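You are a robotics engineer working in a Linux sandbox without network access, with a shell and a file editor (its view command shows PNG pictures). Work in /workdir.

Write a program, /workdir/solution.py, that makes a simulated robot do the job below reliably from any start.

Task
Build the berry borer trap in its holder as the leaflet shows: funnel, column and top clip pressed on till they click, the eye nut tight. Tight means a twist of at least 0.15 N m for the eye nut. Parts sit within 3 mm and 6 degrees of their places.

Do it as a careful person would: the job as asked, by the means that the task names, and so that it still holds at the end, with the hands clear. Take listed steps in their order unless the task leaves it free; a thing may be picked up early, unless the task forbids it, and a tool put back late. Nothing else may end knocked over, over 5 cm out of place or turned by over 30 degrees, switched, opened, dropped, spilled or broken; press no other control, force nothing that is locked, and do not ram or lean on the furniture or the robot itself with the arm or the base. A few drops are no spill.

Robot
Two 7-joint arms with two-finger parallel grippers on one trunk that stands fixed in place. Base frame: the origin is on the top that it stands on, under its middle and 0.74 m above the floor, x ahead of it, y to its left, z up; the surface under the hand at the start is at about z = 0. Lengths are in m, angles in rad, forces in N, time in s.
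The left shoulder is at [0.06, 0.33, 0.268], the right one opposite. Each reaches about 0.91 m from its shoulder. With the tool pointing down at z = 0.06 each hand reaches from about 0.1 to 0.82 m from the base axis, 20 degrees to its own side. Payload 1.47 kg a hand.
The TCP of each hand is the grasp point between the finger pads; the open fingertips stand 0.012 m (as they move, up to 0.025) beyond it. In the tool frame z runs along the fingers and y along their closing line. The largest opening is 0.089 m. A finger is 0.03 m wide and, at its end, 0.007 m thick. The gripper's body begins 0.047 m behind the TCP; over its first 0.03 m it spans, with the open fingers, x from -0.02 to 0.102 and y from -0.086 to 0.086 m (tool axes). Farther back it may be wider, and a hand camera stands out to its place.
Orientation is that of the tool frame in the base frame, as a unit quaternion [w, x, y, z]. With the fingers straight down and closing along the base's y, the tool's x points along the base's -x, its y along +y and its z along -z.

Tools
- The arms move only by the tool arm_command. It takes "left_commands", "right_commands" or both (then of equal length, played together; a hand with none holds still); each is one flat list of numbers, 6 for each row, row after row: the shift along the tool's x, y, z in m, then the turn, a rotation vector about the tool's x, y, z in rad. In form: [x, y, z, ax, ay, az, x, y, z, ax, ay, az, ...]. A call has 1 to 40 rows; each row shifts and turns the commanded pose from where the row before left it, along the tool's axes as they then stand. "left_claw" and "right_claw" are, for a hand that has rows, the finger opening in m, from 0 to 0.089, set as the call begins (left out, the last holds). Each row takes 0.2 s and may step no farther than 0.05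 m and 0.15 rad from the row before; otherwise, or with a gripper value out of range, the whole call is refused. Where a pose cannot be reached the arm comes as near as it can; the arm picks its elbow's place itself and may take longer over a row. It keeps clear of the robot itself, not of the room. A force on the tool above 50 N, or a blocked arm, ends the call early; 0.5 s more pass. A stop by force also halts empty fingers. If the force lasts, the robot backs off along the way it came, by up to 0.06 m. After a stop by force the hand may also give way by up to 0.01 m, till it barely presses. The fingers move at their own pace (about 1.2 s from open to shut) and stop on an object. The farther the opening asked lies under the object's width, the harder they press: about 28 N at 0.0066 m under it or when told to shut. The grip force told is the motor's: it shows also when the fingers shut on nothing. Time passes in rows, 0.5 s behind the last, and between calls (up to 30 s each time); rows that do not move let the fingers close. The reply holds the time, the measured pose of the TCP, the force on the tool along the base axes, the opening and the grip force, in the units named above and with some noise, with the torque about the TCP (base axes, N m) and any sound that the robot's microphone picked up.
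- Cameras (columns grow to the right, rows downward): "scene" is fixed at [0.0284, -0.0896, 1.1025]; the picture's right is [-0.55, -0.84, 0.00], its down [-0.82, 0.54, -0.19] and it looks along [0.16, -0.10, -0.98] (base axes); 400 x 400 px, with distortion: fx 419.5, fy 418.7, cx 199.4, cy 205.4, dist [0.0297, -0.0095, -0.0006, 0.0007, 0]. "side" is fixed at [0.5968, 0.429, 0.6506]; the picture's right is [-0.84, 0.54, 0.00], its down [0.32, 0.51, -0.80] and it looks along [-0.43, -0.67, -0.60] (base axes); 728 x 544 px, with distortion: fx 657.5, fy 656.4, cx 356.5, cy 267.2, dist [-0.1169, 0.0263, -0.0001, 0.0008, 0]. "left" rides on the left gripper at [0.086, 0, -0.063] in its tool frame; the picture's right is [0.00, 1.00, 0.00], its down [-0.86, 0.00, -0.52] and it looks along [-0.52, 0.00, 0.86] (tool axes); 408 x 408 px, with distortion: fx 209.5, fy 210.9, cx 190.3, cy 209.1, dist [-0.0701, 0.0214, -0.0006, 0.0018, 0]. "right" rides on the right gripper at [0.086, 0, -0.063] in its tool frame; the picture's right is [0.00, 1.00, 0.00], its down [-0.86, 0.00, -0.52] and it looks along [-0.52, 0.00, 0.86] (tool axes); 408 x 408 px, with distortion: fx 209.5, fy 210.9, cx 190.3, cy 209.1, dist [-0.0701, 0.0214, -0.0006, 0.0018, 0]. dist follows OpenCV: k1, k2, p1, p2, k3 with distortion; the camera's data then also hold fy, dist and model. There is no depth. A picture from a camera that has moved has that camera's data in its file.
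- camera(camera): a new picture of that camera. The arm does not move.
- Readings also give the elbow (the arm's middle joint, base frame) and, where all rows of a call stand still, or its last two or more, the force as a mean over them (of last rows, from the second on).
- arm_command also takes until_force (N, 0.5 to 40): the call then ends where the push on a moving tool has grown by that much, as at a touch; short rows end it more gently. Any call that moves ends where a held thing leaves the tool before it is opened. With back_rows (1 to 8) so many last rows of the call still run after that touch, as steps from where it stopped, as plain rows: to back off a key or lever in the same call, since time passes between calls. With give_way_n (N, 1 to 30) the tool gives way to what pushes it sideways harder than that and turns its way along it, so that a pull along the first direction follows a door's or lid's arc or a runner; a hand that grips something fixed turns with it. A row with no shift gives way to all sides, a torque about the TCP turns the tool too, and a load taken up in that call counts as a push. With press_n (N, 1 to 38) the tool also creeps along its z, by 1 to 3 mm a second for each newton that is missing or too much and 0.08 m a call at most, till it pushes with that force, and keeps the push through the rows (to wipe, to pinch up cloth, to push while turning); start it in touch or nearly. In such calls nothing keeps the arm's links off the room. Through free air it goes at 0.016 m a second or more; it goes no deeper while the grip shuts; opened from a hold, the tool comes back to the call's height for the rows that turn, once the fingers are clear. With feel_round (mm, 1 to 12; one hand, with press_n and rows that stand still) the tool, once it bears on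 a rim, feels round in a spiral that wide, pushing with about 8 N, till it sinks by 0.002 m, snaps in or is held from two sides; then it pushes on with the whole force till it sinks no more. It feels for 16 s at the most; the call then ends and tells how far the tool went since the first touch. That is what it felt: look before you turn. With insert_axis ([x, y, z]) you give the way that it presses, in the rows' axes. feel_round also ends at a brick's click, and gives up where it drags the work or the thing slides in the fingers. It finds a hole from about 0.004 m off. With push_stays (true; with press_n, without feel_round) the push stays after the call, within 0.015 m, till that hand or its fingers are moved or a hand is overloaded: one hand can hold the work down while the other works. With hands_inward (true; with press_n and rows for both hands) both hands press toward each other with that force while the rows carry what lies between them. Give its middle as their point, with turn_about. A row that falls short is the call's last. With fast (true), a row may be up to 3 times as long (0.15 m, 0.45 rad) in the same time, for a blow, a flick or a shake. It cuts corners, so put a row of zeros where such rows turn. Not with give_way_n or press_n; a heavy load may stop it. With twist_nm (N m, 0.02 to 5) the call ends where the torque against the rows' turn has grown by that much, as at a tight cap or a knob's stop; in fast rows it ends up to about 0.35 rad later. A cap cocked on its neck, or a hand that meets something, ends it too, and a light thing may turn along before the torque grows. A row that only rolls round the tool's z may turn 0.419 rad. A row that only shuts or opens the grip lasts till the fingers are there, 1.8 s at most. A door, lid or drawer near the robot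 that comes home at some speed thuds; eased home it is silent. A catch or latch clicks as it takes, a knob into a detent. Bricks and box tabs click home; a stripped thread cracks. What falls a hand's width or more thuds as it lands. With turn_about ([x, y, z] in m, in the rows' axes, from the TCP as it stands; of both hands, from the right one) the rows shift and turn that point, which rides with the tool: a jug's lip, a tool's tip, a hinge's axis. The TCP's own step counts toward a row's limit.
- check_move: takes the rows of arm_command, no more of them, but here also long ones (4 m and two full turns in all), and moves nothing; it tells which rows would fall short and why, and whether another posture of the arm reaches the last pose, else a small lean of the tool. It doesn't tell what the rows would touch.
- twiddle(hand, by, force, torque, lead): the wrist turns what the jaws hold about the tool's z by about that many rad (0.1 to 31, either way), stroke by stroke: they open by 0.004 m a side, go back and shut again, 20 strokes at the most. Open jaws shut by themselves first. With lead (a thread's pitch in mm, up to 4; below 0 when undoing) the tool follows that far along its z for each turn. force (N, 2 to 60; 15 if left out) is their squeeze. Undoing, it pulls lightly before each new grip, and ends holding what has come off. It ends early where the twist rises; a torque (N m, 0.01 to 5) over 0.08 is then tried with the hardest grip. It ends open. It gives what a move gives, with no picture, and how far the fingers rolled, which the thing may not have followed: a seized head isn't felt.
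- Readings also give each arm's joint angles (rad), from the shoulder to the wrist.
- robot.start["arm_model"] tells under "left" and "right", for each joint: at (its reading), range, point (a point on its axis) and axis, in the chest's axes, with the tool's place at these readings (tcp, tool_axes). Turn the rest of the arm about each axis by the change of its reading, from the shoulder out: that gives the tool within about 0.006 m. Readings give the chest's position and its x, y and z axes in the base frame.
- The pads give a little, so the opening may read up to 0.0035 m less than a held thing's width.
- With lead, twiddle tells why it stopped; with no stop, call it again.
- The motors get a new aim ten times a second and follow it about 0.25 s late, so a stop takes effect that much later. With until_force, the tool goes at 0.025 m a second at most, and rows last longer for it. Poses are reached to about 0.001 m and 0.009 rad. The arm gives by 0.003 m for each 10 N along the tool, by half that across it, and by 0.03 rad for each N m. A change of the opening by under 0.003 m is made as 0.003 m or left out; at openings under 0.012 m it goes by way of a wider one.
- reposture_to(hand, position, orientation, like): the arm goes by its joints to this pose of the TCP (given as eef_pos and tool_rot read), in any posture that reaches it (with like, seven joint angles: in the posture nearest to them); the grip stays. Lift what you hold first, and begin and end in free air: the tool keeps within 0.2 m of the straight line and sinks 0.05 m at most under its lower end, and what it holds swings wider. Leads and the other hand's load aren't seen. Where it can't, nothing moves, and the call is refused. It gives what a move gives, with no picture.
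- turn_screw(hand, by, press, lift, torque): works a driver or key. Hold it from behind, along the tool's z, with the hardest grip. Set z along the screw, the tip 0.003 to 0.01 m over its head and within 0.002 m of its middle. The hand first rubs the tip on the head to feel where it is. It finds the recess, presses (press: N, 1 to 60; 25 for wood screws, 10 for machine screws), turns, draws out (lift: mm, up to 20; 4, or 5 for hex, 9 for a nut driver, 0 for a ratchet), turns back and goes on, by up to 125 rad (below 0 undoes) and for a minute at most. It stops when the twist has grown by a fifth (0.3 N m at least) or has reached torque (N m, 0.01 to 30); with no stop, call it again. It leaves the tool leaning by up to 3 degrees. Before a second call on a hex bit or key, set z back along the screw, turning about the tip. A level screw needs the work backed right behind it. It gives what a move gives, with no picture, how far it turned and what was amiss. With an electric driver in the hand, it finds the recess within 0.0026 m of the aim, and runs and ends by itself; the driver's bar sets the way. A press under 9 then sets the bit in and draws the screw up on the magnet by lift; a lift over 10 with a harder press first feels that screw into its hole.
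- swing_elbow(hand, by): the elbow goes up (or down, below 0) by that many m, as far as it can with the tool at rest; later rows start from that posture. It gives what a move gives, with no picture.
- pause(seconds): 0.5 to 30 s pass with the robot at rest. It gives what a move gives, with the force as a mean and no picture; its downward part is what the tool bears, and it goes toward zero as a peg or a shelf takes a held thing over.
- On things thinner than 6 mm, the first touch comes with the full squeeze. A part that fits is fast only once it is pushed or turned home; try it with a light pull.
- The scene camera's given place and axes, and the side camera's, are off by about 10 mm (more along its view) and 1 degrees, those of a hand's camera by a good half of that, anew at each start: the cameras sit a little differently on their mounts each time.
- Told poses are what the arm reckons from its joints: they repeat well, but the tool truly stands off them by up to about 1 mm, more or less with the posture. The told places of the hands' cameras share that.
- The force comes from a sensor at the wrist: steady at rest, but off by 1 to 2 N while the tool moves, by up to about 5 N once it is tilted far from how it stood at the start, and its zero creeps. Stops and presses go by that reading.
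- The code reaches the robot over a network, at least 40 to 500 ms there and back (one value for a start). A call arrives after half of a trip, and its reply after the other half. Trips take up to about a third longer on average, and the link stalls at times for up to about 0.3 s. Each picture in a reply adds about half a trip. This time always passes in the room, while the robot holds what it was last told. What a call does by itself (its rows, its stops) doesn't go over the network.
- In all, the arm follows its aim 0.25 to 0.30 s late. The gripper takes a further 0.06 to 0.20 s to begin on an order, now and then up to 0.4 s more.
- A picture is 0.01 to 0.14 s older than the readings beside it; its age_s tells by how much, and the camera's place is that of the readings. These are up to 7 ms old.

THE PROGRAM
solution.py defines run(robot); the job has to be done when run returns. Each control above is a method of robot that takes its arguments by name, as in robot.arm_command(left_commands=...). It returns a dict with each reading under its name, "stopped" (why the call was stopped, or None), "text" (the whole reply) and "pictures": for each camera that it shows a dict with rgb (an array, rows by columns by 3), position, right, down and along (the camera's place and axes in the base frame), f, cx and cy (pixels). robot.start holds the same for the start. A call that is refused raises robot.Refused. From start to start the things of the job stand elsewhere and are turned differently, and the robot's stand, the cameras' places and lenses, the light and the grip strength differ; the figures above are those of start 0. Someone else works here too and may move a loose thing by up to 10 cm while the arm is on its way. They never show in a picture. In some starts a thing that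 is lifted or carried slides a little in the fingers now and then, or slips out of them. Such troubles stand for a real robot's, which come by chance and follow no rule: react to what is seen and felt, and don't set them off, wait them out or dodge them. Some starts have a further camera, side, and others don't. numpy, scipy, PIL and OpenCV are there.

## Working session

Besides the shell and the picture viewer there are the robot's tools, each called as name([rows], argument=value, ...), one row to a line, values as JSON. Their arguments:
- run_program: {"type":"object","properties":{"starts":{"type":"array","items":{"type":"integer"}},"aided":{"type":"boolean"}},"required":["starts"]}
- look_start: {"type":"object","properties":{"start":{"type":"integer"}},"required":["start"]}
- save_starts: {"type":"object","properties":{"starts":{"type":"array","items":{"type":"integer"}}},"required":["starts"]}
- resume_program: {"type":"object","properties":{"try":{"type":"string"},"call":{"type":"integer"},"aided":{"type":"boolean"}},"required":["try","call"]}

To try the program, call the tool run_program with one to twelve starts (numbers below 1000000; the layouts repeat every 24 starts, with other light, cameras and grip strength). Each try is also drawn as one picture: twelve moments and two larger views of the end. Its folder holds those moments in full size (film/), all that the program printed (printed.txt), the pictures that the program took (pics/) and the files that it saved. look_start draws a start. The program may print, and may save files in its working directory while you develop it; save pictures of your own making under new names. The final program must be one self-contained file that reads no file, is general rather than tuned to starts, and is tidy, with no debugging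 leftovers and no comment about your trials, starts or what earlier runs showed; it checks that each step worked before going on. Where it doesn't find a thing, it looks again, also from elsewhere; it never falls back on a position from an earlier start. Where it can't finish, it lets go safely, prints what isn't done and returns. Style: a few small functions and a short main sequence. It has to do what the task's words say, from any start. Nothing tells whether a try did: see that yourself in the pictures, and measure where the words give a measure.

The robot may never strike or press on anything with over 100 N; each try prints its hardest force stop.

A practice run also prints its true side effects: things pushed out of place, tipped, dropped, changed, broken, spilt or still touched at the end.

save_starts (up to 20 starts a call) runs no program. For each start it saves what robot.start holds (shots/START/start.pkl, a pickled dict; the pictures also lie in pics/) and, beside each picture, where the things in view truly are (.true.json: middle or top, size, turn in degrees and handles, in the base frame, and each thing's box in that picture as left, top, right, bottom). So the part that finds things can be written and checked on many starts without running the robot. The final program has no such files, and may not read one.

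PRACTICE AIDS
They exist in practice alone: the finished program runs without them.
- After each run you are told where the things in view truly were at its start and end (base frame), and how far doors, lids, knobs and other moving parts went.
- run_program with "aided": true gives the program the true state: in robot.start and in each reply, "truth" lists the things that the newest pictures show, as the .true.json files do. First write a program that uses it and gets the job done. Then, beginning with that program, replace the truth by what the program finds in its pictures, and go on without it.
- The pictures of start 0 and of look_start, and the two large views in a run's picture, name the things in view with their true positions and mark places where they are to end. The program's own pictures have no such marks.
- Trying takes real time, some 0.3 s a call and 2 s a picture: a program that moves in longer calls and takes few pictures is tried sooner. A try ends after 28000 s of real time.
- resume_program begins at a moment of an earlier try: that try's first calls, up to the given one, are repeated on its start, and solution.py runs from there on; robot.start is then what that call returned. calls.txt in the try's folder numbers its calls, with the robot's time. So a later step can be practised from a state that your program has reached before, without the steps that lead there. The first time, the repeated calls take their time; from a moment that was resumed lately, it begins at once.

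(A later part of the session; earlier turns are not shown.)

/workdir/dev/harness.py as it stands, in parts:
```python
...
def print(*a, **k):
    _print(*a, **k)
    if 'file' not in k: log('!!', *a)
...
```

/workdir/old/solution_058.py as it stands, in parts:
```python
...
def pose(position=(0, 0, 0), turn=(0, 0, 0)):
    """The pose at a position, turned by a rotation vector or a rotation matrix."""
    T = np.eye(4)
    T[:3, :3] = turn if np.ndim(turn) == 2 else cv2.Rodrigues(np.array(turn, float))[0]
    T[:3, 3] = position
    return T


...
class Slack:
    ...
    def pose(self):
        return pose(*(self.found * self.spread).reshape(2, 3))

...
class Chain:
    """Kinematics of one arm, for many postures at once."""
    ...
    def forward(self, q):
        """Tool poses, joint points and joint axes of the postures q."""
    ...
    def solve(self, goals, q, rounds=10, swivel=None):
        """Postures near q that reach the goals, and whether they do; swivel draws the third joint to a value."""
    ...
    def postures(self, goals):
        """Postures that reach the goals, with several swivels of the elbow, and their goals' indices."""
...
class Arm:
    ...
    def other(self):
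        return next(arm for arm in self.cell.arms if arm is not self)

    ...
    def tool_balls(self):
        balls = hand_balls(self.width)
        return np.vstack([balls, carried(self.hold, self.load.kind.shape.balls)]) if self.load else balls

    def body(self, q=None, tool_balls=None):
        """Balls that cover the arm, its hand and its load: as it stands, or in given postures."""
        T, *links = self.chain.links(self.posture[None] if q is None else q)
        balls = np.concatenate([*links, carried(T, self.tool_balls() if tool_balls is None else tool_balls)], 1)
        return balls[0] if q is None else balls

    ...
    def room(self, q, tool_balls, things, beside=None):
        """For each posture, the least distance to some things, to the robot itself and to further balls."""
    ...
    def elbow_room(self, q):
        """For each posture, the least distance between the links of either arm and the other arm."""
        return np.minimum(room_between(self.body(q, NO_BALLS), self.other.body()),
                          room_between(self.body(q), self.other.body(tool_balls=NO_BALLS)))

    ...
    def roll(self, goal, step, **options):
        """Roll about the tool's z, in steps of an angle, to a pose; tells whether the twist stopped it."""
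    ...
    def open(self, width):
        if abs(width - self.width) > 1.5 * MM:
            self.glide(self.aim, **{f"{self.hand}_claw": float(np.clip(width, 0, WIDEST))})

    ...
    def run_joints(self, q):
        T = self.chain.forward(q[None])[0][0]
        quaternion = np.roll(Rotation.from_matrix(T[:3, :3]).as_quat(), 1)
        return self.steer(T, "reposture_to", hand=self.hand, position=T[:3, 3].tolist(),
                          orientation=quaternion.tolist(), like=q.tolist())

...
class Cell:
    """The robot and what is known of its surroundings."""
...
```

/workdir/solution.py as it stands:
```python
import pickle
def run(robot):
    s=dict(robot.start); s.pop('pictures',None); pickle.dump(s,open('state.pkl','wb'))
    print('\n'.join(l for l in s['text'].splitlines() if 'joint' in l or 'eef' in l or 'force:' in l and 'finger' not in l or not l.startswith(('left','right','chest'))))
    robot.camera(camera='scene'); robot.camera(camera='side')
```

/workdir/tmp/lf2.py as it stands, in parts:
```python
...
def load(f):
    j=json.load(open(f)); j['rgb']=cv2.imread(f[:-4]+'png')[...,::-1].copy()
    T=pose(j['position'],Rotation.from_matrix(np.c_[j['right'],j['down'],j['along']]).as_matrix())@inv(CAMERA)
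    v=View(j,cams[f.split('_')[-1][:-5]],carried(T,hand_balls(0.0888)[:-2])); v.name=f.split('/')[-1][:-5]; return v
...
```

```bash
cd /workdir && cp old/solution_058.py solution.py && cat > tmp/legs2.py <<'E'
import json,glob,numpy as np
np.set_printoptions(precision=2,suppress=True,linewidth=200)
n=r=0
for f in sorted(glob.glob('/workdir/runs/*/legs.txt')):
    for i,l in enumerate(open(f)):
        d=json.loads(l)
        if 'refused' in d: r+=1; continue
        if not d.get('like'): continue
        n+=1; e=np.abs(np.array(d['got'])-d['like']).max()
        if e>0.08: print(f.split('/')[-2],i,d['hand'],f"{e:.2f} dt {d['dt']:.1f}",np.array(d[d['hand']]),'like',np.array(d['like']),'got',np.array(d['got']))
print(n,r)
E
python3 tmp/legs2.py | tail -40; cat runs/*/legs.txt | grep refused | python3 -c "
import sys,json,collections,re
c=collections.Counter(re.sub(r'[-\d.]+','#',json.loads(l)['refused'])[:400] for l in sys.stdin)
for k,v in c.most_common(): print(v,k)"; python3 -c "
import pickle; s=pickle.load(open('/workdir/runs/060_start420/state.pkl','rb')); print(s['text'])"
```

```text
055_start418 131 left 0.17 dt 2.3 [-0.43 -0.6  -0.01  2.23 -0.    1.51  0.  ] like [ 0.67  0.06 -0.    1.75  0.78  1.47  1.32] got [0.52 0.06 0.17 1.76 0.77 1.46 1.33]
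055_start418 221 right 0.11 dt 1.2 [ 1.46  0.17  0.05  2.16 -0.01  0.98  0.01] like [ 1.58  0.15 -0.03  2.15  0.01  1.02  0.03] got [ 1.48  0.15  0.07  2.15 -0.01  1.02  0.05]
055_start418 394 right 0.08 dt 2.3 [1.48 0.07 0.07 2.21 0.   1.03 0.04] like [ 1.42 -0.42 -0.71  2.07 -0.01  2.08  0.65] got [ 1.34 -0.4  -0.65  2.07  0.    2.08  0.61]
055_start418 418 right 0.16 dt 2.1 [ 1.56  0.12 -0.27  2.24  0.14  0.79 -0.14] like [ 1.39  0.03 -0.1   2.3  -0.04  0.98 -0.18] got [ 1.55  0.03 -0.26  2.31 -0.04  0.97 -0.19]
055_start418 456 right 0.09 dt 1.3 [ 1.59  0.14 -0.04  2.15  0.01  1.02  0.03] like [ 1.26  0.07 -0.09  1.98 -0.08  1.45 -0.29] got [ 1.35  0.07 -0.18  1.98 -0.07  1.44 -0.3 ]
055_start420 13 left 0.11 dt 2.6 [ 0.38 -0.19  0.12  1.26  0.15  1.92 -0.7 ] like [-0.9  -0.88  0.38  1.78  0.35  2.17 -2.28] got [-0.79 -0.85  0.36  1.79  0.32  2.14 -2.2 ]
055_start420 20 right 0.11 dt 2.7 [-0.67 -0.41  0.02  2.77  0.39  0.68  1.81] like [-0.61 -0.02 -0.    2.32  0.17  1.09  0.47] got [-0.5  -0.02 -0.11  2.32  0.17  1.09  0.47]
055_start420 42 right 0.10 dt 1.2 [-0.76  0.23  0.01  2.6   0.78  1.42 -1.49] like [-0.57 -0.02 -0.03  2.61  0.61  1.35 -1.52] got [-0.68 -0.02  0.07  2.61  0.61  1.36 -1.52]
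055_start420 54 left 0.19 dt 3.4 [ 0.89  0.01  0.01  2.54  2.2   0.78 -1.23] like [ 1.17 -0.03  0.    2.32  0.    0.85 -0.73] got [ 0.98 -0.03  0.19  2.32  0.02  0.85 -0.74]
055_start420 57 right 0.09 dt 2.4 [-0.76 -0.6  -0.02  2.23 -0.01  1.51  0.01] like [-0.21  0.12 -0.    2.08  0.39  1.62  0.45] got [-0.3   0.12  0.09  2.09  0.39  1.62  0.46]
055_start420 71 left 0.11 dt 1.6 [-0.3  -0.21  1.    1.64  0.33  2.38 -1.8 ] like [-0.9  -0.88  0.38  1.78  0.35  2.17 -2.28] got [-0.79 -0.84  0.36  1.78  0.32  2.15 -2.2 ]
055_start420 77 left 0.10 dt 1.3 [-0.79 -0.85  0.36  1.78  0.32  2.14 -2.2 ] like [-0.79 -0.74  0.55  1.48  0.28  2.34 -2.15] got [-0.69 -0.7   0.54  1.48  0.25  2.33 -2.07]
055_start420 78 left 0.13 dt 6.0 [-0.69 -0.7   0.54  1.48  0.25  2.33 -2.07] like [ 0.92 -0.05 -0.    2.43  2.    0.7   2.48] got [ 0.79 -0.06  0.13  2.43  2.01  0.71  2.47]
055_start420 80 left 0.08 dt 3.9 [ 0.7  -0.24  0.22  2.54  0.52  0.62  1.55] like [ 1.38 -0.11  0.    2.48 -2.13  0.63  1.04] got [ 1.3  -0.11  0.08  2.48 -2.13  0.62  1.05]
055_start420 82 left 0.11 dt 3.5 [ 0.91 -0.12  0.68  2.6  -1.29  1.55 -0.63] like [-0.83 -0.49  0.58  1.14  1.1   2.4  -2.42] got [-0.72 -0.46  0.57  1.15  1.03  2.35 -2.4 ]
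055_start420 83 left 0.11 dt 1.7 [-0.72 -0.46  0.57  1.15  1.03  2.35 -2.4 ] like [-0.9  -0.88  0.38  1.78  0.35  2.17 -2.28] got [-0.79 -0.84  0.36  1.79  0.33  2.15 -2.2 ]
055_start420 88 left 0.24 dt 2.3 [-0.79 -0.84  0.36  1.78  0.32  2.14 -2.2 ] like [-1.05  0.01  1.57  0.57  0.42  2.39 -1.35] got [-0.81  0.03  1.39  0.56  0.38  2.39 -1.32]
055_start420 95 left 0.11 dt 1.8 [-0.34 -0.52  0.37  1.36  0.82  1.76 -1.52] like [-0.9  -0.88  0.38  1.78  0.35  2.17 -2.28] got [-0.79 -0.84  0.36  1.78  0.32  2.14 -2.2 ]
055_start420 100 left 0.15 dt 2.3 [ 1.53 -0.32  0.18  2.1  -0.98  1.22 -1.53] like [ 1.57  0.09  0.    2.28 -1.55  1.06 -2.58] got [ 1.42  0.09  0.15  2.28 -1.55  1.07 -2.58]
055_start420 101 left 0.20 dt 5.1 [ 1.42  0.09  0.15  2.28 -1.55  1.07 -2.58] like [ 1.51 -0.03  0.    2.41 -1.65  0.98  0.91] got [ 1.31 -0.03  0.2   2.41 -1.65  0.97  0.91]
055_start420 104 left 0.10 dt 2.3 [ 0.18 -0.46  0.47  1.7  -0.05  1.92 -1.24] like [-0.69 -0.57  0.66  1.46  0.19  2.29 -2.48] got [-0.59 -0.53  0.63  1.46  0.15  2.28 -2.42]
055_start420 105 left 0.11 dt 1.2 [-0.59 -0.53  0.63  1.46  0.15  2.28 -2.42] like [-0.9  -0.88  0.38  1.78  0.35  2.17 -2.28] got [-0.79 -0.84  0.36  1.78  0.32  2.14 -2.2 ]
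055_start420 114 right 0.12 dt 2.5 [ 0.55 -0.22  0.18  1.74 -0.39  1.67 -1.48] like [ 0.03 -0.06  0.    2.4  -0.01  1.06 -0.01] got [ 0.15 -0.06 -0.12  2.4  -0.01  1.06 -0.01]
055_start420 124 left 0.14 dt 5.1 [ 0.62  0.09  0.03  2.24  1.49  1.11 -0.84] like [ 0.81 -0.09 -0.    2.44  1.87  0.77  2.55] got [ 0.67 -0.09  0.14  2.44  1.87  0.78  2.56]
055_start420 127 left 0.09 dt 1.2 [-0.97 -0.8   0.49  1.59  0.45  2.24 -2.16] like [-0.9  -0.88  0.38  1.78  0.35  2.17 -2.28] got [-0.81 -0.85  0.36  1.78  0.33  2.15 -2.22]
055_start420 130 right 0.08 dt 1.1 [ 1.18 -0.85 -0.51  2.36 -0.37  1.56  1.6 ] like [ 1.21 -0.89 -0.58  2.5  -0.44  1.45  1.63] got [ 1.12 -0.85 -0.53  2.51 -0.39  1.42  1.58]
055_start420 132 right 0.09 dt 2.1 [-0.55  0.4  -0.02  1.85  0.35  0.83  1.73] like [-0.36  0.01 -0.16  1.9   0.25  0.82  1.98] got [-0.45  0.02 -0.07  1.9   0.25  0.82  1.98]
055_start420 135 left 0.30 dt 5.3 [-0.78 -0.32  1.11  0.98  0.17  2.33 -2.33] like [ 0.72 -0.03 -0.    1.91  0.83  1.13  1.58] got [ 0.42 -0.03  0.3   1.91  0.84  1.14  1.58]
055_start420 137 left 0.13 dt 3.1 [ 1.32 -0.43  0.04  2.58 -1.84  0.51  0.7 ] like [ 1.55  0.13 -0.    2.28  0.13  0.73  1.45] got [1.42 0.13 0.13 2.29 0.1  0.73 1.47]
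055_start420 138 left 0.12 dt 1.5 [1.42 0.13 0.13 2.29 0.1  0.73 1.47] like [ 1.56  0.14 -0.    2.28  0.13  0.71  1.68] got [1.44 0.14 0.12 2.29 0.1  0.7  1.7 ]
055_start420 142 left 0.08 dt 3.7 [ 1.19 -0.41  0.08  2.69 -1.69  0.81  2.17] like [ 0.82  0.03 -0.    1.89  0.84  1.03  1.61] got [ 0.9   0.03 -0.08  1.89  0.84  1.03  1.61]
056_start0 42 right 0.09 dt 2.9 [-0.76 -0.6  -0.02  2.23 -0.01  1.51  0.01] like [ 1.1  -0.05 -0.05  2.15 -0.03  1.1  -0.65] got [ 1.01 -0.05  0.04  2.15 -0.02  1.1  -0.65]
056_start0 43 right 0.20 dt 1.9 [ 1.01 -0.05  0.04  2.15 -0.02  1.1  -0.65] like [ 1.34 -0.03  0.    2.25  0.    0.92 -0.78] got [ 1.14 -0.03  0.2   2.24  0.01  0.92 -0.78]
056_start0 44 right 0.10 dt 2.7 [ 1.14 -0.03  0.2   2.24  0.01  0.92 -0.78] like [ 1.06 -0.17 -0.    2.39  0.29  1.1   0.08] got [ 0.96 -0.16  0.1   2.38  0.3   1.11  0.07]
056_start0 54 right 0.11 dt 2.5 [ 1.59 -0.35 -0.56  2.52  0.11  1.04 -2.8 ] like [ 1.43  0.09  0.    2.11  0.    0.94 -2.55] got [ 1.53  0.09 -0.1   2.11  0.01  0.95 -2.56]
056_start0 70 left 0.15 dt 5.0 [-0.43 -0.6  -0.    2.23  0.    1.51 -1.57] like [ 0.85  0.01 -0.    2.27  0.53  1.39  2.21] got [0.7  0.01 0.15 2.27 0.53 1.39 2.21]
056_start0 78 left 0.13 dt 5.3 [ 0.92 -0.73 -0.01  2.84  0.33  1.08 -1.83] like [ 1.44  0.09 -0.    2.1  -0.    0.94  2.14] got [ 1.31  0.1   0.13  2.1  -0.01  0.95  2.15]
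056_start0 93 right 0.11 dt 2.2 [ 1.47 -0.19 -0.43  2.36  0.47  2.11  1.67] like [ 1.42  0.08 -0.04  2.05  0.    1.01  1.99] got [ 1.52  0.08 -0.15  2.05  0.01  1.02  1.98]
056_start0 125 left 0.09 dt 2.0 [ 2.26 -0.92  0.05  2.92  0.04  1.15  0.39] like [ 2.41 -0.88 -0.2   2.2  -0.27  2.15 -0.19] got [ 2.32 -0.87 -0.15  2.2  -0.25  2.13 -0.25]
12044 1539
1539 it found no way there; nothing moved
clock: 641.1
left_eef_pos: [0.1981, -0.0305, 0.5931]
left_tool_rot: [0.581, 0.708, -0.354, -0.193]
left_force: [-0.4, 0.6, 1.6]
left_wrist_torque: [0.15, -0.19, 0.1]
left_width: 0.0888
left_finger_force: 0.1
left_joint angles: [-0.077, 1.021, 2.283, 1.178, 2.847, -1.314, -2.304]
left_elbow: [0.294, 0.3081, 0.4511]
right_eef_pos: [0.3186, -0.2262, 0.2682]
right_tool_rot: [-0.051, 0.919, -0.372, -0.121]
right_force: [0.1, 0.8, -1.1]
right_wrist_torque: [-0.11, 0.02, 0.05]
right_width: 0.0308
right_finger_force: 27.8
right_joint angles: [0.187, -0.578, 0.007, 2.438, 0.225, 1.433, 0.913]
right_elbow: [-0.054, -0.3511, 0.542]
chest position: [-0.0001, 0.0, 0.2682]
chest axes: [[1.0, 0.0, 0.0], [0.0, 1.0, 0.0], [0.0, 0.0, 1.0]]
```

```bash
cd /workdir && sed -i 's/if e>0.08: print/e2=np.abs(np.array(d["got"])-d["like"])[[1,3,4,5,6]].max()\n        if e2>0.25 or e>0.55: print/' tmp/legs2.py && python3 tmp/legs2.py | tail -60; ls runs/*/legs.txt | wc -l
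```

```text
022_start3 36 left 0.30 dt 2.0 [ 0.28  0.5   0.01  1.59  1.    1.76 -0.83] like [ 0.65  0.68  0.15  0.25 -0.05  2.11 -1.66] got [ 0.67  0.52  0.02  0.56  0.05  1.97 -1.68]
022_start5 44 right 2.53 dt 6.2 [ 0.85  0.06  0.13  2.25 -0.51  1.78  2.71] like [ 0.79 -1.59  0.11  2.66  0.19  1.25  1.38] got [ 1.77 -0.95  0.05  2.29  2.55 -1.28 -0.78]
026_start5 84 left 3.26 dt 5.0 [-0.6  -0.07  0.74  2.04  0.73  2.2  -0.  ] like [ 0.11 -0.91  0.16  2.28  1.31  0.67  1.13] got [ 0.14 -0.54 -0.13  1.92 -1.91 -0.87 -2.12]
026_start8 158 right 2.37 dt 5.3 [ 0.7  -0.64  0.04  2.4   0.02  1.38  0.36] like [ 1.51 -1.3   0.63  2.06  0.1   1.73 -0.72] got [ 0.49  0.6   3.    1.96 -0.72  2.26  0.55]
029_start104 32 left 0.60 dt 2.1 [ 0.83 -0.63  0.2   1.72 -2.17 -0.91  0.45] like [ 1.3  -0.13 -0.11  1.56 -1.52 -0.19 -0.64] got [ 0.85 -0.1   0.31  1.39 -2.06 -0.24 -0.05]
029_start106 86 right 0.97 dt 3.3 [-0.23 -0.78 -0.58  2.21 -0.39  1.62 -1.11] like [ 0.19 -1.35  0.19  1.85 -0.29  1.93 -1.29] got [ 1.16 -1.04  0.41  1.75 -0.7   2.37 -0.55]
029_start106 87 right 1.30 dt 2.3 [ 1.16 -1.04  0.41  1.75 -0.7   2.37 -0.55] like [ 1.01 -1.25  0.63  2.   -0.51  1.68 -1.8 ] got [ 2.31 -0.55  0.41  1.87 -1.1   2.48 -1.12]
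029_start106 130 left 1.64 dt 2.6 [-0.37 -0.72  0.2   2.88  1.19  1.45 -0.96] like [ 1.06 -0.01 -0.    1.9   0.52  1.02  1.91] got [ 0.26 -0.63  0.27  2.59  0.84  0.98  0.28]
029_start112 441 left 0.99 dt 2.1 [ 1.05  0.03  0.01  2.78 -0.18 -0.87 -1.35] like [ 0.75 -0.93 -0.17  2.79 -0.1  -0.2  -1.12] got [ 0.84 -0.91 -0.01  2.71  0.9  -0.2  -1.95]
029_start5 78 left 1.69 dt 5.7 [-0.1  -0.6   0.01  2.23  0.01  1.51  1.56] like [ 0.95 -0.19 -0.05  2.63  0.   -0.76 -1.46] got [ 2.63 -0.95 -1.15  2.5   0.68 -1.12 -2.77]
031_start117 55 right 1.21 dt 2.3 [ 0.21  0.82 -0.01  1.18  0.01  1.15  0.56] like [-0.    0.59  0.07  1.48  1.51  1.39 -1.56] got [ 0.32  0.45 -0.04  1.85  0.5   0.46 -0.34]
031_start117 178 left 0.43 dt 1.3 [ 0.47 -0.66  0.39  2.67 -0.52  0.74 -1.58] like [ 0.17 -1.    0.    2.85 -0.5   1.4  -1.29] got [ 0.36 -0.78  0.25  2.73 -0.52  0.98 -1.48]
031_start117 203 left 0.36 dt 3.4 [ 0.5   0.27  0.67  2.46 -0.09 -0.28  0.94] like [ 0.26 -0.95 -0.    2.41 -0.    1.68  1.57] got [ 0.17 -0.76  0.2   2.43  0.05  1.32  1.39]
031_start118 101 right 0.52 dt 5.6 [-0.52 -0.89  0.    2.62  0.68  1.8   1.07] like [ 1.14 -1.29 -0.13  2.35 -0.44  1.73 -2.44] got [ 0.62 -1.26 -0.04  2.38 -0.16  1.58 -2.82]
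031_start120 753 left 0.43 dt 4.2 [ 0.9   0.28  0.17  0.41  0.19  2.27 -1.94] like [ 1.09  0.86 -0.38  0.4   0.55  2.14 -2.81] got [ 0.99  0.85  0.06  0.41  0.23  2.11 -2.73]
031_start120 775 left 0.47 dt 6.2 [ 0.88  0.67 -1.    0.43 -0.51  1.27 -2.63] like [ 0.42  0.87 -0.82  0.15  0.    2.25 -2.85] got [ 0.58  0.63 -0.58  0.63 -0.3   2.05 -2.73]
031_start126 71 right 2.82 dt 5.7 [-0.74 -0.6  -0.03  2.23 -0.02  1.51 -1.55] like [-0.55 -1.15 -0.17  1.85 -0.36  1.26 -2.48] got [-1.35 -0.4  -0.39  1.03 -2.51 -1.56  0.03]
031_start128 101 left 0.45 dt 3.8 [ 1.09 -0.61 -0.    2.81  2.74  0.29  2.07] like [-0.22 -0.94  0.53  1.86  0.51  1.59  2.42] got [ 0.23 -0.76  0.43  1.89  0.2   1.47  2.71]
031_start128 114 left 0.50 dt 3.0 [ 0.34 -0.98  0.12  2.47  0.1   1.65 -1.42] like [ 0.48 -1.32  0.56  2.52 -1.49  0.29 -0.13] got [ 0.98 -1.06  0.47  2.52 -1.7   0.79 -0.15]
034_start136 57 left 1.84 dt 2.3 [ 1.24 -0.07  0.05  2.43 -0.63  0.36  0.98] like [ 0.89  0.72  0.    1.92 -0.22 -1.01 -0.68] got [ 1.87  0.31 -0.7   2.13 -0.7   0.38  1.16]
034_start141 12 left 0.72 dt 2.0 [ 0.42  0.31  0.03  1.44 -0.09  1.4  -1.5 ] like [-0.79 -0.6  -0.    2.23 -0.    1.51 -1.57] got [-0.06 -0.13 -0.06  1.82 -0.04  1.44 -1.53]
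034_start141 14 left 0.68 dt 1.7 [ 0.43  0.31  0.01  1.44 -0.09  1.4  -1.5 ] like [-0.79 -0.6  -0.    2.23 -0.    1.51 -1.57] got [-0.1  -0.13 -0.02  1.82 -0.04  1.44 -1.52]
041_start224 41 right 0.57 dt 2.9 [ 0.29  0.07  0.02  2.33  0.66  1.31 -2.5 ] like [ 1.42 -0.02  0.    2.32  0.01  0.85 -2.05] got [ 0.84 -0.02  0.57  2.31  0.02  0.85 -2.06]
055_start418 93 left 1.59 dt 0.7 [ 1.13  0.19  0.08  1.86  0.07  0.88 -0.37] like [-0.45 -0.52  0.26  1.72 -0.05  1.91  0.39] got [ 1.13  0.19  0.08  1.86  0.07  0.88 -0.37]
12044 1539
96
```

```bash
cd /workdir && cat > tmp/legs3.py <<'E'
import json,glob,numpy as np,pickle
exec(open('/workdir/old/solution_058.py').read())
np.set_printoptions(precision=2,suppress=True,linewidth=200)
CH={}
def chains(n):
    n%=24
    if n not in CH:
        s=pickle.load(open(f'/workdir/shots/{n}/start.pkl','rb')); CH[n]={h:Chain(s,h) for h in('left','right')}
    return CH[n]
rows=[]
for f in sorted(glob.glob('/workdir/runs/*/legs.txt')):
    run_=f.split('/')[-2]; ch=chains(int(run_.split('start')[1]))
    for i,l in enumerate(open(f)):
        d=json.loads(l)
        if not d.get('like'): continue
        c=ch[d['hand']]; q=np.array([d['like'],d.get('got',d['like'])]); T,p,a=c.forward(q)
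        r=np.linalg.norm((p[0,5]-c.points[0])[:2]); rt=np.linalg.norm((T[0,:3,3]-c.points[0])[:2])
        e=np.abs(q[0]-q[1])[[1,3,4,5,6]].max(); de=np.linalg.norm(p[0,3]-p[1,3])
        rows.append((q[0,1],r,rt,e,de,'refused' in d,q[0,5],q[0,3],p[0,3,2]))
        if e>0.25 or de>0.09: print(run_,d['hand'],q[0],f'r {r:.2f} rt {rt:.2f} e {e:.2f} de {de:.2f} elbow',p[0,3],'tool',T[0,:3,3],T[0,:3,2])
R=np.array(rows); R=R[(R[:,6]>0.15)&(R[:,7]>0.35)]
for lo,hi in ((-2,-1.25),(-1.25,-1.1),(-1.1,-1.0),(-1.0,-.9),(-.9,-.7),(-.7,2)):
    for rl,rh in ((0,0.06),(0.06,0.12),(0.12,0.18),(0.18,1)):
        m=(R[:,0]>=lo)&(R[:,0]<hi)&(R[:,1]>=rl)&(R[:,1]<rh)
        if m.any(): print(lo,hi,rl,rh,'n',m.sum(),'refused',int(R[m,5].sum()),'odd',(R[m,3]>0.25).sum(),'de>.05',(R[m,4]>0.05).sum())
s=pickle.load(open('/workdir/runs/060_start420/state.pkl','rb')); c=chains(420)['left']
T=pose(s['left_eef_pos'],Rotation.from_quat(np.roll(s['left_tool_rot'],-1)).as_matrix()); print(T,c.points[0])
i,q=c.postures(T[None]); print(q,c.forward(q)[1][:,5],c.forward(q)[1][:,3])
E
python3 tmp/legs3.py
```

```text
022_start3 left [ 0.65  0.68  0.15  0.25 -0.05  2.11 -1.66] r 0.46 rt 0.55 e 0.30 de 0.05 elbow [0.23 0.19 0.46] tool [ 0.48 -0.03  0.49] [ 0.03 -0.1  -0.99]
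022_start5 right [ 0.79 -1.59  0.11  2.66  0.19  1.25  1.38] r 0.05 rt 0.21 e 2.53 de 0.30 elbow [-0.15 -0.54  0.31] tool [ 0.16 -0.15  0.43] [ 0.44  0.59 -0.68]
026_start5 left [ 0.11 -0.91  0.16  2.28  1.31  0.67  1.13] r 0.13 rt 0.39 e 3.26 de 0.11 elbow [-0.14  0.34  0.49] tool [0.39 0.12 0.64] [ 0.66 -0.75 -0.08]
026_start8 right [ 1.51 -1.3   0.63  2.06  0.1   1.73 -0.72] r 0.25 rt 0.22 e 1.91 de 0.40 elbow [ 0.01 -0.6   0.39] tool [-0.13 -0.22  0.48] [ 0.31  0.6  -0.74]
029_start104 left [ 1.3  -0.13 -0.11  1.56 -1.52 -0.19 -0.64] r 0.34 rt 0.58 e 0.60 de 0.02 elbow [0.07 0.32 0.57] tool [ 0.16 -0.24  0.73] [ 0.18 -0.97  0.15]
029_start106 right [ 0.19 -1.35  0.19  1.85 -0.29  1.93 -1.29] r 0.19 rt 0.04 e 0.73 de 0.24 elbow [-0.21 -0.37  0.38] tool [ 0.1  -0.34  0.6 ] [ 0.69 -0.25 -0.68]
029_start106 right [ 1.01 -1.25  0.63  2.   -0.51  1.68 -1.8 ] r 0.26 rt 0.15 e 0.80 de 0.29 elbow [-0.11 -0.54  0.4 ] tool [ 0.03 -0.18  0.6 ] [ 0.92  0.23 -0.31]
029_start106 left [ 1.06 -0.01 -0.    1.9   0.52  1.02  1.91] r 0.40 rt 0.54 e 1.64 de 0.17 elbow [0.08 0.29 0.56] tool [ 0.25 -0.18  0.33] [-0.24 -0.44 -0.87]
029_start112 left [ 0.75 -0.93 -0.17  2.79 -0.1  -0.2  -1.12] r 0.15 rt 0.40 e 0.99 de 0.01 elbow [-0.08  0.47  0.49] tool [0.39 0.11 0.51] [ 0.78 -0.62 -0.1 ]
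029_start5 left [ 0.95 -0.19 -0.05  2.63  0.   -0.76 -1.46] r 0.28 rt 0.53 e 1.31 de 0.25 elbow [0.06 0.34 0.57] tool [ 0.39 -0.08  0.41] [ 0.62 -0.78 -0.1 ]
031_start117 right [-0.    0.59  0.07  1.48  1.51  1.39 -1.56] r 0.54 rt 0.68 e 1.21 de 0.07 elbow [ 0.27 -0.33  0.48] tool [ 0.69 -0.07  0.32] [ 0.08  0.99 -0.1 ]
031_start117 left [ 0.17 -1.    0.    2.85 -0.5   1.4  -1.29] r 0.13 rt 0.22 e 0.43 de 0.07 elbow [-0.16  0.37  0.47] tool [0.26 0.41 0.22] [ 0.    0.48 -0.88]
031_start117 left [ 0.26 -0.95 -0.    2.41 -0.    1.68  1.57] r 0.12 rt 0.20 e 0.36 de 0.06 elbow [-0.14  0.38  0.48] tool [0.25 0.28 0.35] [ 0. -0. -1.]
031_start118 right [ 1.14 -1.29 -0.13  2.35 -0.44  1.73 -2.44] r 0.04 rt 0.19 e 0.38 de 0.14 elbow [-0.05 -0.58  0.4 ] tool [ 0.24 -0.26  0.43] [ 0.41  0.13 -0.9 ]
031_start120 left [ 1.09  0.86 -0.38  0.4   0.55  2.14 -2.81] r 0.55 rt 0.58 e 0.33 de 0.00 elbow [0.19 0.11 0.42] tool [ 0.31 -0.19  0.36] [-0.31  0.07 -0.95]
031_start120 left [ 0.42  0.87 -0.82  0.15  0.    2.25 -2.85] r 0.50 rt 0.53 e 0.47 de 0.07 elbow [0.3  0.26 0.43] tool [0.59 0.29 0.47] [-0.04  0.56 -0.83]Traceback (most recent call last):
  File "/workdir/tmp/legs3.py", line 12, in <module>
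    run_=f.split('/')[-2]; ch=chains(int(run_.split('start')[1]))
                              ~~~~~~^^^^^^^^^^^^^^^^^^^^^^^^^^^^^
  File "/workdir/tmp/legs3.py", line 8, in chains
    s=pickle.load(open(f'/workdir/shots/{n}/start.pkl','rb')); CH[n]={h:Chain(s,h) for h in('left','right')}
                  ~~~~^^^^^^^^^^^^^^^^^^^^^^^^^^^^^^^^^^^^^^
FileNotFoundError: [Errno 2] No such file or directory: '/workdir/shots/4/start.pkl'
```

```bash
cd /workdir && ls shots | tr '\n' ' '; ls shots/4; sed -i "s#s=pickle.load(open(f'/workdir/shots/{n}/start.pkl','rb')); CH#s=pickle.load(open(([f for f in glob.glob('/workdir/shots/*/start.pkl') if int(f.split('/')[-2])%24==n]+['/workdir/shots/0/start.pkl'])[0],'rb')); CH#" tmp/legs3.py && python3 tmp/legs3.py | tail -n +17
```

```text
0 1 10 11 12 13 14 15 16 17 18 19 2 20 200 201 202 203 205 206 207 208 209 21 210 211 212 213 214 215 216 217 218 219 22 221 222 223 224 225 226 227 229 23 230 231 232 233 234 235 236 237 238 239 24 240 241 242 243 245 246 247 248 249 25 250 251 253 254 255 256 257 258 259 26 260 261 262 263 264 265 266 267 268 269 27 270 271 272 273 274 275 276 277 278 279 28 280 281 282 283 284 285 286 287 288 289 29 290 291 292 293 294 295 296 297 298 299 3 30 300 301 302 303 31 32 33 34 35 37 38 39 40 41 412 416 418 42 420 43 44 45 46 47 5 52 6 60 69 7 8 9 93 031_start126 right [-0.55 -1.15 -0.17  1.85 -0.36  1.26 -2.48] r 0.11 rt 0.22 e 2.82 de 0.22 elbow [-0.15 -0.21  0.44] tool [ 0.11 -0.55  0.71] [ 0.55 -0.73 -0.4 ]
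031_start128 left [-0.22 -0.94  0.53  1.86  0.51  1.59  2.42] r 0.21 rt 0.34 e 0.32 de 0.10 elbow [-0.14  0.26  0.48] tool [0.26 0.05 0.53] [ 0.44 -0.19 -0.88]
031_start128 left [ 0.48 -1.32  0.56  2.52 -1.49  0.29 -0.13] r 0.17 rt 0.35 e 0.50 de 0.15 elbow [-0.2   0.43  0.38] tool [ 0.16 -0.    0.61] [ 0.8  -0.46  0.4 ]
034_start136 left [ 0.89  0.72  0.    1.92 -0.22 -1.01 -0.68] r 0.47 rt 0.71 e 1.84 de 0.18 elbow [0.21 0.15 0.45] tool [ 0.47 -0.26  0.25] [ 0.47 -0.88 -0.07]
034_start141 left [-0.79 -0.6  -0.    2.23 -0.    1.51 -1.57] r 0.22 rt 0.30 e 0.47 de 0.14 elbow [-0.03  0.24  0.54] tool [0.27 0.54 0.35] [ 0. -0. -1.]
034_start141 left [-0.79 -0.6  -0.    2.23 -0.    1.51 -1.57] r 0.22 rt 0.30 e 0.47 de 0.14 elbow [-0.03  0.24  0.54] tool [0.27 0.54 0.35] [ 0. -0. -1.]
055_start418 left [-0.45 -0.52  0.26  1.72 -0.05  1.91  0.39] r 0.21 rt 0.28 e 1.03 de 0.13 elbow [-0.03  0.27  0.55] tool [0.34 0.38 0.5 ] [-0.02  0.18 -0.98]
-2 -1.25 0 0.06 n 3 refused 0 odd 2 de>.05 2
-2 -1.25 0.06 0.12 n 10 refused 0 odd 0 de>.05 0
-2 -1.25 0.12 0.18 n 1 refused 0 odd 1 de>.05 1
-2 -1.25 0.18 1 n 5 refused 2 odd 3 de>.05 3
-1.25 -1.1 0.06 0.12 n 10 refused 0 odd 1 de>.05 1
-1.25 -1.1 0.12 0.18 n 11 refused 2 odd 0 de>.05 0
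-1.25 -1.1 0.18 1 n 2 refused 1 odd 0 de>.05 1
-1.1 -1.0 0.06 0.12 n 9 refused 0 odd 0 de>.05 0
-1.1 -1.0 0.12 0.18 n 21 refused 3 odd 1 de>.05 1
-1.1 -1.0 0.18 1 n 13 refused 0 odd 0 de>.05 0
-1.0 -0.9 0.06 0.12 n 3 refused 1 odd 0 de>.05 0
-1.0 -0.9 0.12 0.18 n 137 refused 35 odd 2 de>.05 2
-1.0 -0.9 0.18 1 n 21 refused 0 odd 1 de>.05 1
-0.9 -0.7 0.06 0.12 n 6 refused 5 odd 0 de>.05 0
-0.9 -0.7 0.12 0.18 n 299 refused 26 odd 0 de>.05 0
-0.9 -0.7 0.18 1 n 372 refused 46 odd 0 de>.05 0
-0.7 2 0 0.06 n 3 refused 1 odd 0 de>.05 0
-0.7 2 0.06 0.12 n 16 refused 2 odd 0 de>.05 0
-0.7 2 0.12 0.18 n 109 refused 35 odd 0 de>.05 0
-0.7 2 0.18 1 n 12101 refused 1194 odd 6 de>.05 5
[[ 0.68 -0.28 -0.68  0.2 ]
 [-0.72 -0.08 -0.69 -0.03]
 [ 0.14  0.96 -0.25  0.59]
 [ 0.    0.    0.    1.  ]] [0.06 0.33 0.27]
[[ 0.5  -0.35 -0.    1.86  1.32  1.86 -0.16]
 [-0.38 -0.45  0.59  1.85  1.58  2.18 -0.2 ]
 [ 1.39 -0.47 -0.59  1.89  1.06  1.55 -0.06]] [[0.31 0.19 0.66]
 [0.31 0.19 0.66]
 [0.31 0.19 0.65]] [[ 0.02  0.35  0.56]
 [-0.01  0.27  0.55]
 [ 0.07  0.43  0.55]]ls: cannot access 'shots/4': No such file or directory
```

```bash
cd /workdir && cp old/solution_058.py solution.py && cat >> solution.py <<'E'

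import pickle
np.set_printoptions(precision=2,suppress=True,linewidth=200)
def run(robot):
    s0=pickle.load(open('/workdir/shots/420/start.pkl','rb')); s=pickle.load(open('/workdir/runs/060_start420/state.pkl','rb'))
    class R:
        start=dict(s0,**robot.start); Refused=robot.Refused
        def __getattr__(s,n): return getattr(robot,n)
    cell=Cell(R()); arm=cell.arms[0]; c=arm.chain; q0=arm.posture; print(np.array(s0['arm_model']['left']['range']).T)
    T=pose(s['left_eef_pos'],Rotation.from_quat(np.roll(s['left_tool_rot'],-1)).as_matrix())
    q=c.postures(T[None])[1][:1]
    qs=[q[0]]
    for sg in (1,-1):
        p=q
        for sw in np.arange(1,8)*0.22*sg:
            p,g=c.solve(T[None],p,25,np.array([sw]))
            if g[0]: qs.append(p[0].copy())
    for p in qs:
        t=cell.state['clock']
        try: st=arm.run_joints(p); print(p,'->',arm.posture,st,round(cell.state['clock']-t,1))
        except robot.Refused: print(p,'refused')
        try: arm.run_joints(q0)
        except robot.Refused: print('back refused')
E
```

```text
(no output)
```

resume_program(try="058_start420", call=313)

```text
start 420: the program ran to its end; ended at 816 s after 30 calls; force stops 0; side effects: bt clip is still touched; picture: runs/062_start420/film.png
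truly, at the start (base frame, m): catch jar middle [0.252, -0.399, 0.031], turned -25.0 degrees; lift strainer middle [-0.051, -0.082, 0.039], turned 120.0 degrees; trap vane middle [0.462, -0.382, 0.04], turned -44.0 degrees; trap vane middle [0.487, -0.356, 0.04], turned -44.0 degrees; trap vane middle [0.512, -0.33, 0.04], turned -44.0 degrees; trap vane middle [0.537, -0.305, 0.04], turned -44.0 degrees; lure vial middle [0.382, -0.322, 0.026], turned -44.0 degrees; rain roof middle [0.565, -0.603, 0.016], turned -39.0 degrees; trap funnel middle [0.225, -0.064, 0.038], turned 71.0 degrees; slotted column middle [0.371, -0.496, 0.018], turned 120.0 degrees; top clip middle [0.467, -0.196, 0.029], turned 134.0 degrees; eye nut middle [0.064, -0.123, 0.008], turned 102.0 degrees; leaflet middle [0.462, 0.057, 0.133], turned -41.0 degrees
truly, at the end (base frame, m): catch jar middle [0.316, -0.224, 0.039], turned -44.0 degrees; lift strainer middle [0.315, -0.224, 0.051], turned 46.0 degrees; trap vane middle [0.341, -0.198, 0.146], turned -134.0 degrees; trap vane middle [0.289, -0.199, 0.146], turned -44.0 degrees; trap vane middle [0.29, -0.252, 0.146], turned 46.0 degrees; trap vane middle [0.343, -0.25, 0.146], turned -44.0 degrees; lure vial middle [0.315, -0.224, 0.184], turned -16.0 degrees; rain roof middle [0.565, -0.603, 0.016], turned -39.0 degrees; trap funnel middle [0.316, -0.224, 0.098], turned 46.0 degrees; slotted column middle [0.316, -0.224, 0.153], turned -44.0 degrees; top clip middle [0.316, -0.224, 0.264], turned 136.0 degrees; eye nut middle [0.064, -0.123, 0.008], turned 102.0 degrees; leaflet middle [0.462, 0.057, 0.133], turned -41.0 degrees
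[[-3.05 -2.02 -3.05 -0.05 -3.05 -1.66 -3.05]
 [ 3.05  2.06  3.05  3.16  3.05  3.11  3.05]]
[ 0.5  -0.35 -0.    1.87  1.32  1.86 -0.16] -> [-0.07  1.02  2.28  1.17  2.85 -1.32 -2.3 ] None 5.7
[ 0.19 -0.36  0.22  1.86  1.4   1.96 -0.18] -> [-0.08  1.02  2.28  1.18  2.85 -1.31 -2.31] None 6.0
[-0.14 -0.4   0.44  1.86  1.49  2.07 -0.2 ] -> [-0.09  1.    2.26  1.17  2.88 -1.31 -2.33] None 5.3
[-0.51 -0.5   0.65  1.86  1.63  2.25 -0.2 ] -> [-0.08  1.02  2.28  1.18  2.85 -1.31 -2.31] None 6.5
[-0.88 -0.68  0.78  1.87  1.88  2.49 -0.15] -> [-0.07  1.02  2.28  1.17  2.84 -1.32 -2.31] None 5.7
[-1.05 -0.8   0.8   1.89  2.08  2.64 -0.06] -> [-0.07  1.02  2.29  1.18  2.85 -1.32 -2.3 ] None 5.3
[-1.13 -0.87  0.81  1.91  2.2   2.71  0.  ] -> [-0.07  1.01  2.28  1.17  2.85 -1.32 -2.3 ] None 8.9
[-1.18 -0.91  0.81  1.92  2.3   2.75  0.06] -> [-0.08  1.02  2.28  1.18  2.85 -1.32 -2.31] None 6.0
[ 0.81 -0.36 -0.22  1.87  1.24  1.76 -0.14] -> [-0.08  1.02  2.28  1.18  2.85 -1.31 -2.31] None 5.9
[ 1.13 -0.4  -0.44  1.88  1.15  1.65 -0.11] -> [-0.07  1.02  2.29  1.18  2.84 -1.32 -2.3 ] None 5.9
[ 1.5  -0.5  -0.65  1.9   1.01  1.5  -0.04] -> [-0.07  1.03  2.3   1.18  2.82 -1.32 -2.28] None 5.3
[ 1.87 -0.7  -0.8   1.93  0.77  1.29  0.1 ] -> [ 3.06 -1.02 -0.86  1.18  2.84 -1.31 -2.31] None 5.6
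[ 2.09 -0.88 -0.83  1.95  0.54  1.16  0.25] -> [ 3.05 -1.01 -0.88  1.17  2.87 -1.31 -2.32] None 6.0
[ 2.17 -0.95 -0.84  1.96  0.44  1.11  0.33] -> [ 3.06 -1.02 -0.86  1.18  2.85 -1.31 -2.31] None 5.7
[ 2.19 -0.97 -0.84  1.96  0.41  1.1   0.34] -> [ 3.06 -1.01 -0.87  1.17  2.85 -1.31 -2.31] None 5.2
```

```bash
cd /workdir && cp old/solution_058.py solution.py && cat > tmp/o1.py <<'E'
import json,glob,numpy as np,pickle
exec(open('/workdir/old/solution_058.py').read())
np.set_printoptions(precision=2,suppress=True,linewidth=200)
s0=pickle.load(open('/workdir/shots/420/start.pkl','rb')); s=pickle.load(open('/workdir/runs/059_start420/state.pkl','rb'))
print({k:np.array(v['position']) for k,v in s0['pictures'].items()})
class R: start=dict(s0,**s)
cell=Cell(R()); arm=cell.arms[0]; c=arm.chain; q0=arm.posture
for p in ([ 0.5,-0.35,-0.,1.87,1.32,1.86,-0.16],[-0.51,-0.5,0.65,1.86,1.63,2.25,-0.2 ],[ 1.5,-0.5,-0.65,1.9,1.01,1.5,-0.04],[-0.07,1.02,2.28,1.17,2.85,-1.32,-2.3 ]):
    q=np.linspace(q0,p,30); T,P,_=c.forward(q); path=T[:,:3,3]
    astray = cdist(path, np.linspace(path[0], path[-1], 20)).min(1).max()
    print(astray,path[:,2].min(),arm.elbow_room(q).min(),arm.room(q,arm.tool_balls(),cell.things,arm.other.body()).min(),P[-1,3],P[-1,5],P[-1,6])
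E
python3 tmp/o1.py; python3 - <<'E'
import cv2,glob,numpy as np
f=sorted(glob.glob('/workdir/runs/060_start420/pics/*.png')); print(f)
a=[cv2.imread(x) for x in f if 'scene' in x or 'side' in x][-2:]
cv2.imwrite('/tmp/a.png',np.hstack([cv2.resize(x,None,fx=544/x.shape[0],fy=544/x.shape[0]) for x in a]))
E
```

```text
{'scene': array([-0.04, -0.2 ,  1.03]), 'right': array([ 0.35, -0.33,  0.35]), 'left': array([ 0.38, -0.01,  0.35]), 'side': array([ 0.82, -0.69,  0.85])}
0.04428449480216309 0.5000505030669196 0.16129940019530162 0.05 [0.02 0.35 0.56] [0.31 0.19 0.66] [0.3  0.07 0.63]
0.07048011920797498 0.48622481465599887 0.16090841193536162 0.05 [-0.02  0.25  0.55] [0.31 0.19 0.66] [0.3  0.07 0.63]
0.04122580009492956 0.500114961689609 0.15660480732248147 0.05 [0.08 0.44 0.55] [0.31 0.19 0.65] [0.3  0.07 0.63]
0.32951872280699107 0.500114961689609 0.04264332397825524 0.04264332397825524 [0.29 0.31 0.45] [0.39 0.1  0.72] [0.3  0.07 0.63]
['/workdir/runs/060_start420/pics/360_scene.png', '/workdir/runs/060_start420/pics/361_side.png']
```

View /tmp/a.png

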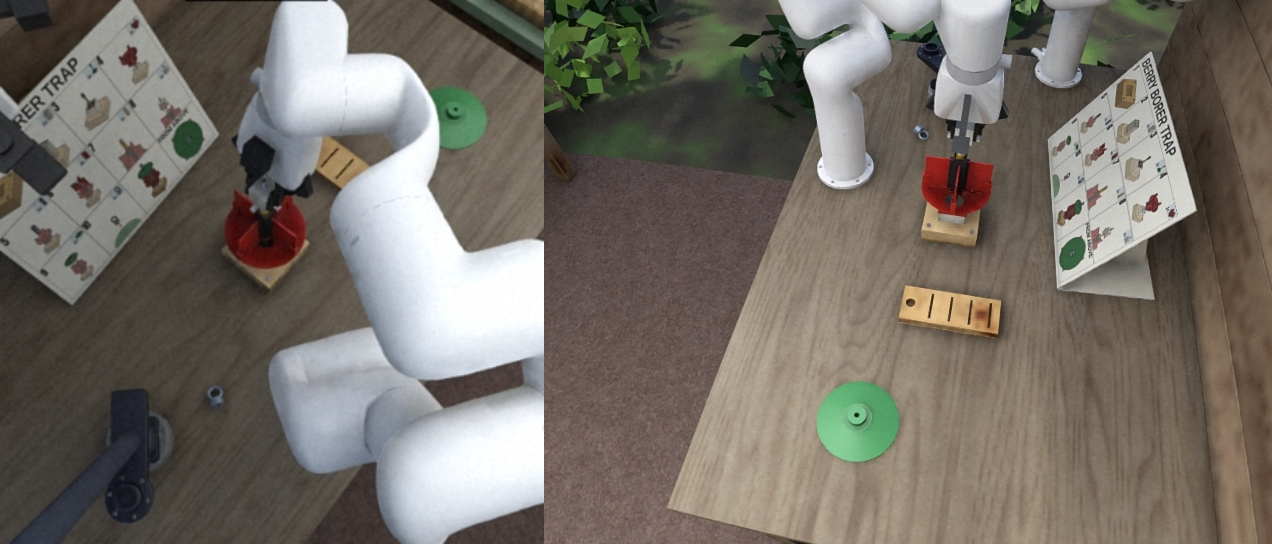

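```bash
cd /workdir && cp old/solution_058.py solution.py && cat >> solution.py <<'E'

import pickle
np.set_printoptions(precision=2,suppress=True,linewidth=200)
def run(robot):
    s0=pickle.load(open('/workdir/shots/420/start.pkl','rb'))
    class R:
        start=dict(s0,**robot.start); Refused=robot.Refused
        def __getattr__(s,n): return getattr(robot,n)
    cell=Cell(R()); arm=cell.arms[0]; c=arm.chain; q0=arm.posture; p=np.array([0.5,-0.35,-0.,1.87,1.32,1.86,-0.16])
    def go(q,tag):
        t=cell.state['clock']
        try: st=arm.run_joints(q); print(tag,q,'->',arm.posture,st,round(cell.state['clock']-t,1))
        except robot.Refused: print(tag,q,'refused')
    for s in (0.3,0.5,0.7,0.85,0.95,1.1):
        go(q0+s*(p-q0),s); arm.run_joints(q0)
    for s in (0.3,0.5,0.7,0.85,0.95,1.0): go(q0+s*(p-q0),f'step {s}')
E
```

```text
(no output)
```

resume_program(try="058_start420", call=313)

```text
start 420: the program ran to its end; ended at 681 s after 18 calls; force stops 0; side effects: bt clip is still touched; picture: runs/063_start420/film.png
truly, at the start (base frame, m): catch jar middle [0.252, -0.399, 0.031], turned -25.0 degrees; lift strainer middle [-0.051, -0.082, 0.039], turned 120.0 degrees; trap vane middle [0.462, -0.382, 0.04], turned -44.0 degrees; trap vane middle [0.487, -0.356, 0.04], turned -44.0 degrees; trap vane middle [0.512, -0.33, 0.04], turned -44.0 degrees; trap vane middle [0.537, -0.305, 0.04], turned -44.0 degrees; lure vial middle [0.382, -0.322, 0.026], turned -44.0 degrees; rain roof middle [0.565, -0.603, 0.016], turned -39.0 degrees; trap funnel middle [0.225, -0.064, 0.038], turned 71.0 degrees; slotted column middle [0.371, -0.496, 0.018], turned 120.0 degrees; top clip middle [0.467, -0.196, 0.029],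 turned 134.0 degrees; eye nut middle [0.064, -0.123, 0.008], turned 102.0 degrees; leaflet middle [0.462, 0.057, 0.133], turned -41.0 degrees
truly, at the end (base frame, m): catch jar middle [0.316, -0.224, 0.039], turned -44.0 degrees; lift strainer middle [0.315, -0.224, 0.051], turned 46.0 degrees; trap vane middle [0.341, -0.198, 0.146], turned -134.0 degrees; trap vane middle [0.289, -0.199, 0.146], turned -44.0 degrees; trap vane middle [0.29, -0.252, 0.146], turned 46.0 degrees; trap vane middle [0.343, -0.25, 0.146], turned -44.0 degrees; lure vial middle [0.315, -0.224, 0.184], turned -16.0 degrees; rain roof middle [0.565, -0.603, 0.016], turned -39.0 degrees; trap funnel middle [0.316, -0.224, 0.098], turned 46.0 degrees; slotted column middle [0.316, -0.224, 0.153], turned -44.0 degrees; top clip middle [0.316, -0.224, 0.264], turned 136.0 degrees; eye nut middle [0.064, -0.123, 0.008], turned 102.0 degrees; leaflet middle [0.462, 0.057, 0.133], turned -41.0 degrees
0.3 [-0.4  -0.69  0.25  1.81  0.62  2.06 -1.58] -> [-0.41 -0.69  0.26  1.81  0.62  2.06 -1.58] None 1.7
0.5 [-0.15 -0.6   0.18  1.83  0.82  2.   -1.18] -> [-0.1  -0.59  0.16  1.83  0.81  1.98 -1.16] None 2.1
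0.7 [ 0.11 -0.5   0.11  1.84  1.02  1.95 -0.77] -> [ 0.11 -0.5   0.11  1.84  1.02  1.95 -0.77] None 2.5
0.85 [ 0.31 -0.42  0.05  1.86  1.17  1.9  -0.47] -> [ 0.32 -0.42  0.05  1.86  1.17  1.9  -0.46] None 2.8
0.95 [ 0.44 -0.37  0.02  1.87  1.27  1.87 -0.26] -> [ 0.42 -0.37  0.03  1.86  1.27  1.88 -0.26] None 3.0
1.1 [ 0.63 -0.3  -0.04  1.88  1.42  1.83  0.04] -> [-0.03  1.    2.15  1.16  3.04 -1.23 -2.23] None 5.3
step 0.3 [-0.4  -0.69  0.25  1.81  0.62  2.06 -1.58] -> [-0.41 -0.69  0.26  1.81  0.62  2.06 -1.58] None 1.6
step 0.5 [-0.15 -0.6   0.18  1.83  0.82  2.   -1.18] -> [-0.09 -0.59  0.16  1.83  0.8   1.98 -1.16] None 1.4
step 0.7 [ 0.11 -0.5   0.11  1.84  1.02  1.95 -0.77] -> [ 0.11 -0.49  0.11  1.84  1.02  1.95 -0.77] None 1.4
step 0.85 [ 0.31 -0.42  0.05  1.86  1.17  1.9  -0.47] -> [ 0.32 -0.42  0.05  1.85  1.17  1.9  -0.46] None 1.2
step 0.95 [ 0.44 -0.37  0.02  1.87  1.27  1.87 -0.26] -> [ 0.43 -0.38  0.03  1.87  1.27  1.87 -0.26] None 1.3
step 1.0 [ 0.5  -0.35  0.    1.87  1.32  1.86 -0.16] -> [ 0.51 -0.35 -0.    1.87  1.32  1.86 -0.16] None 1.0
```

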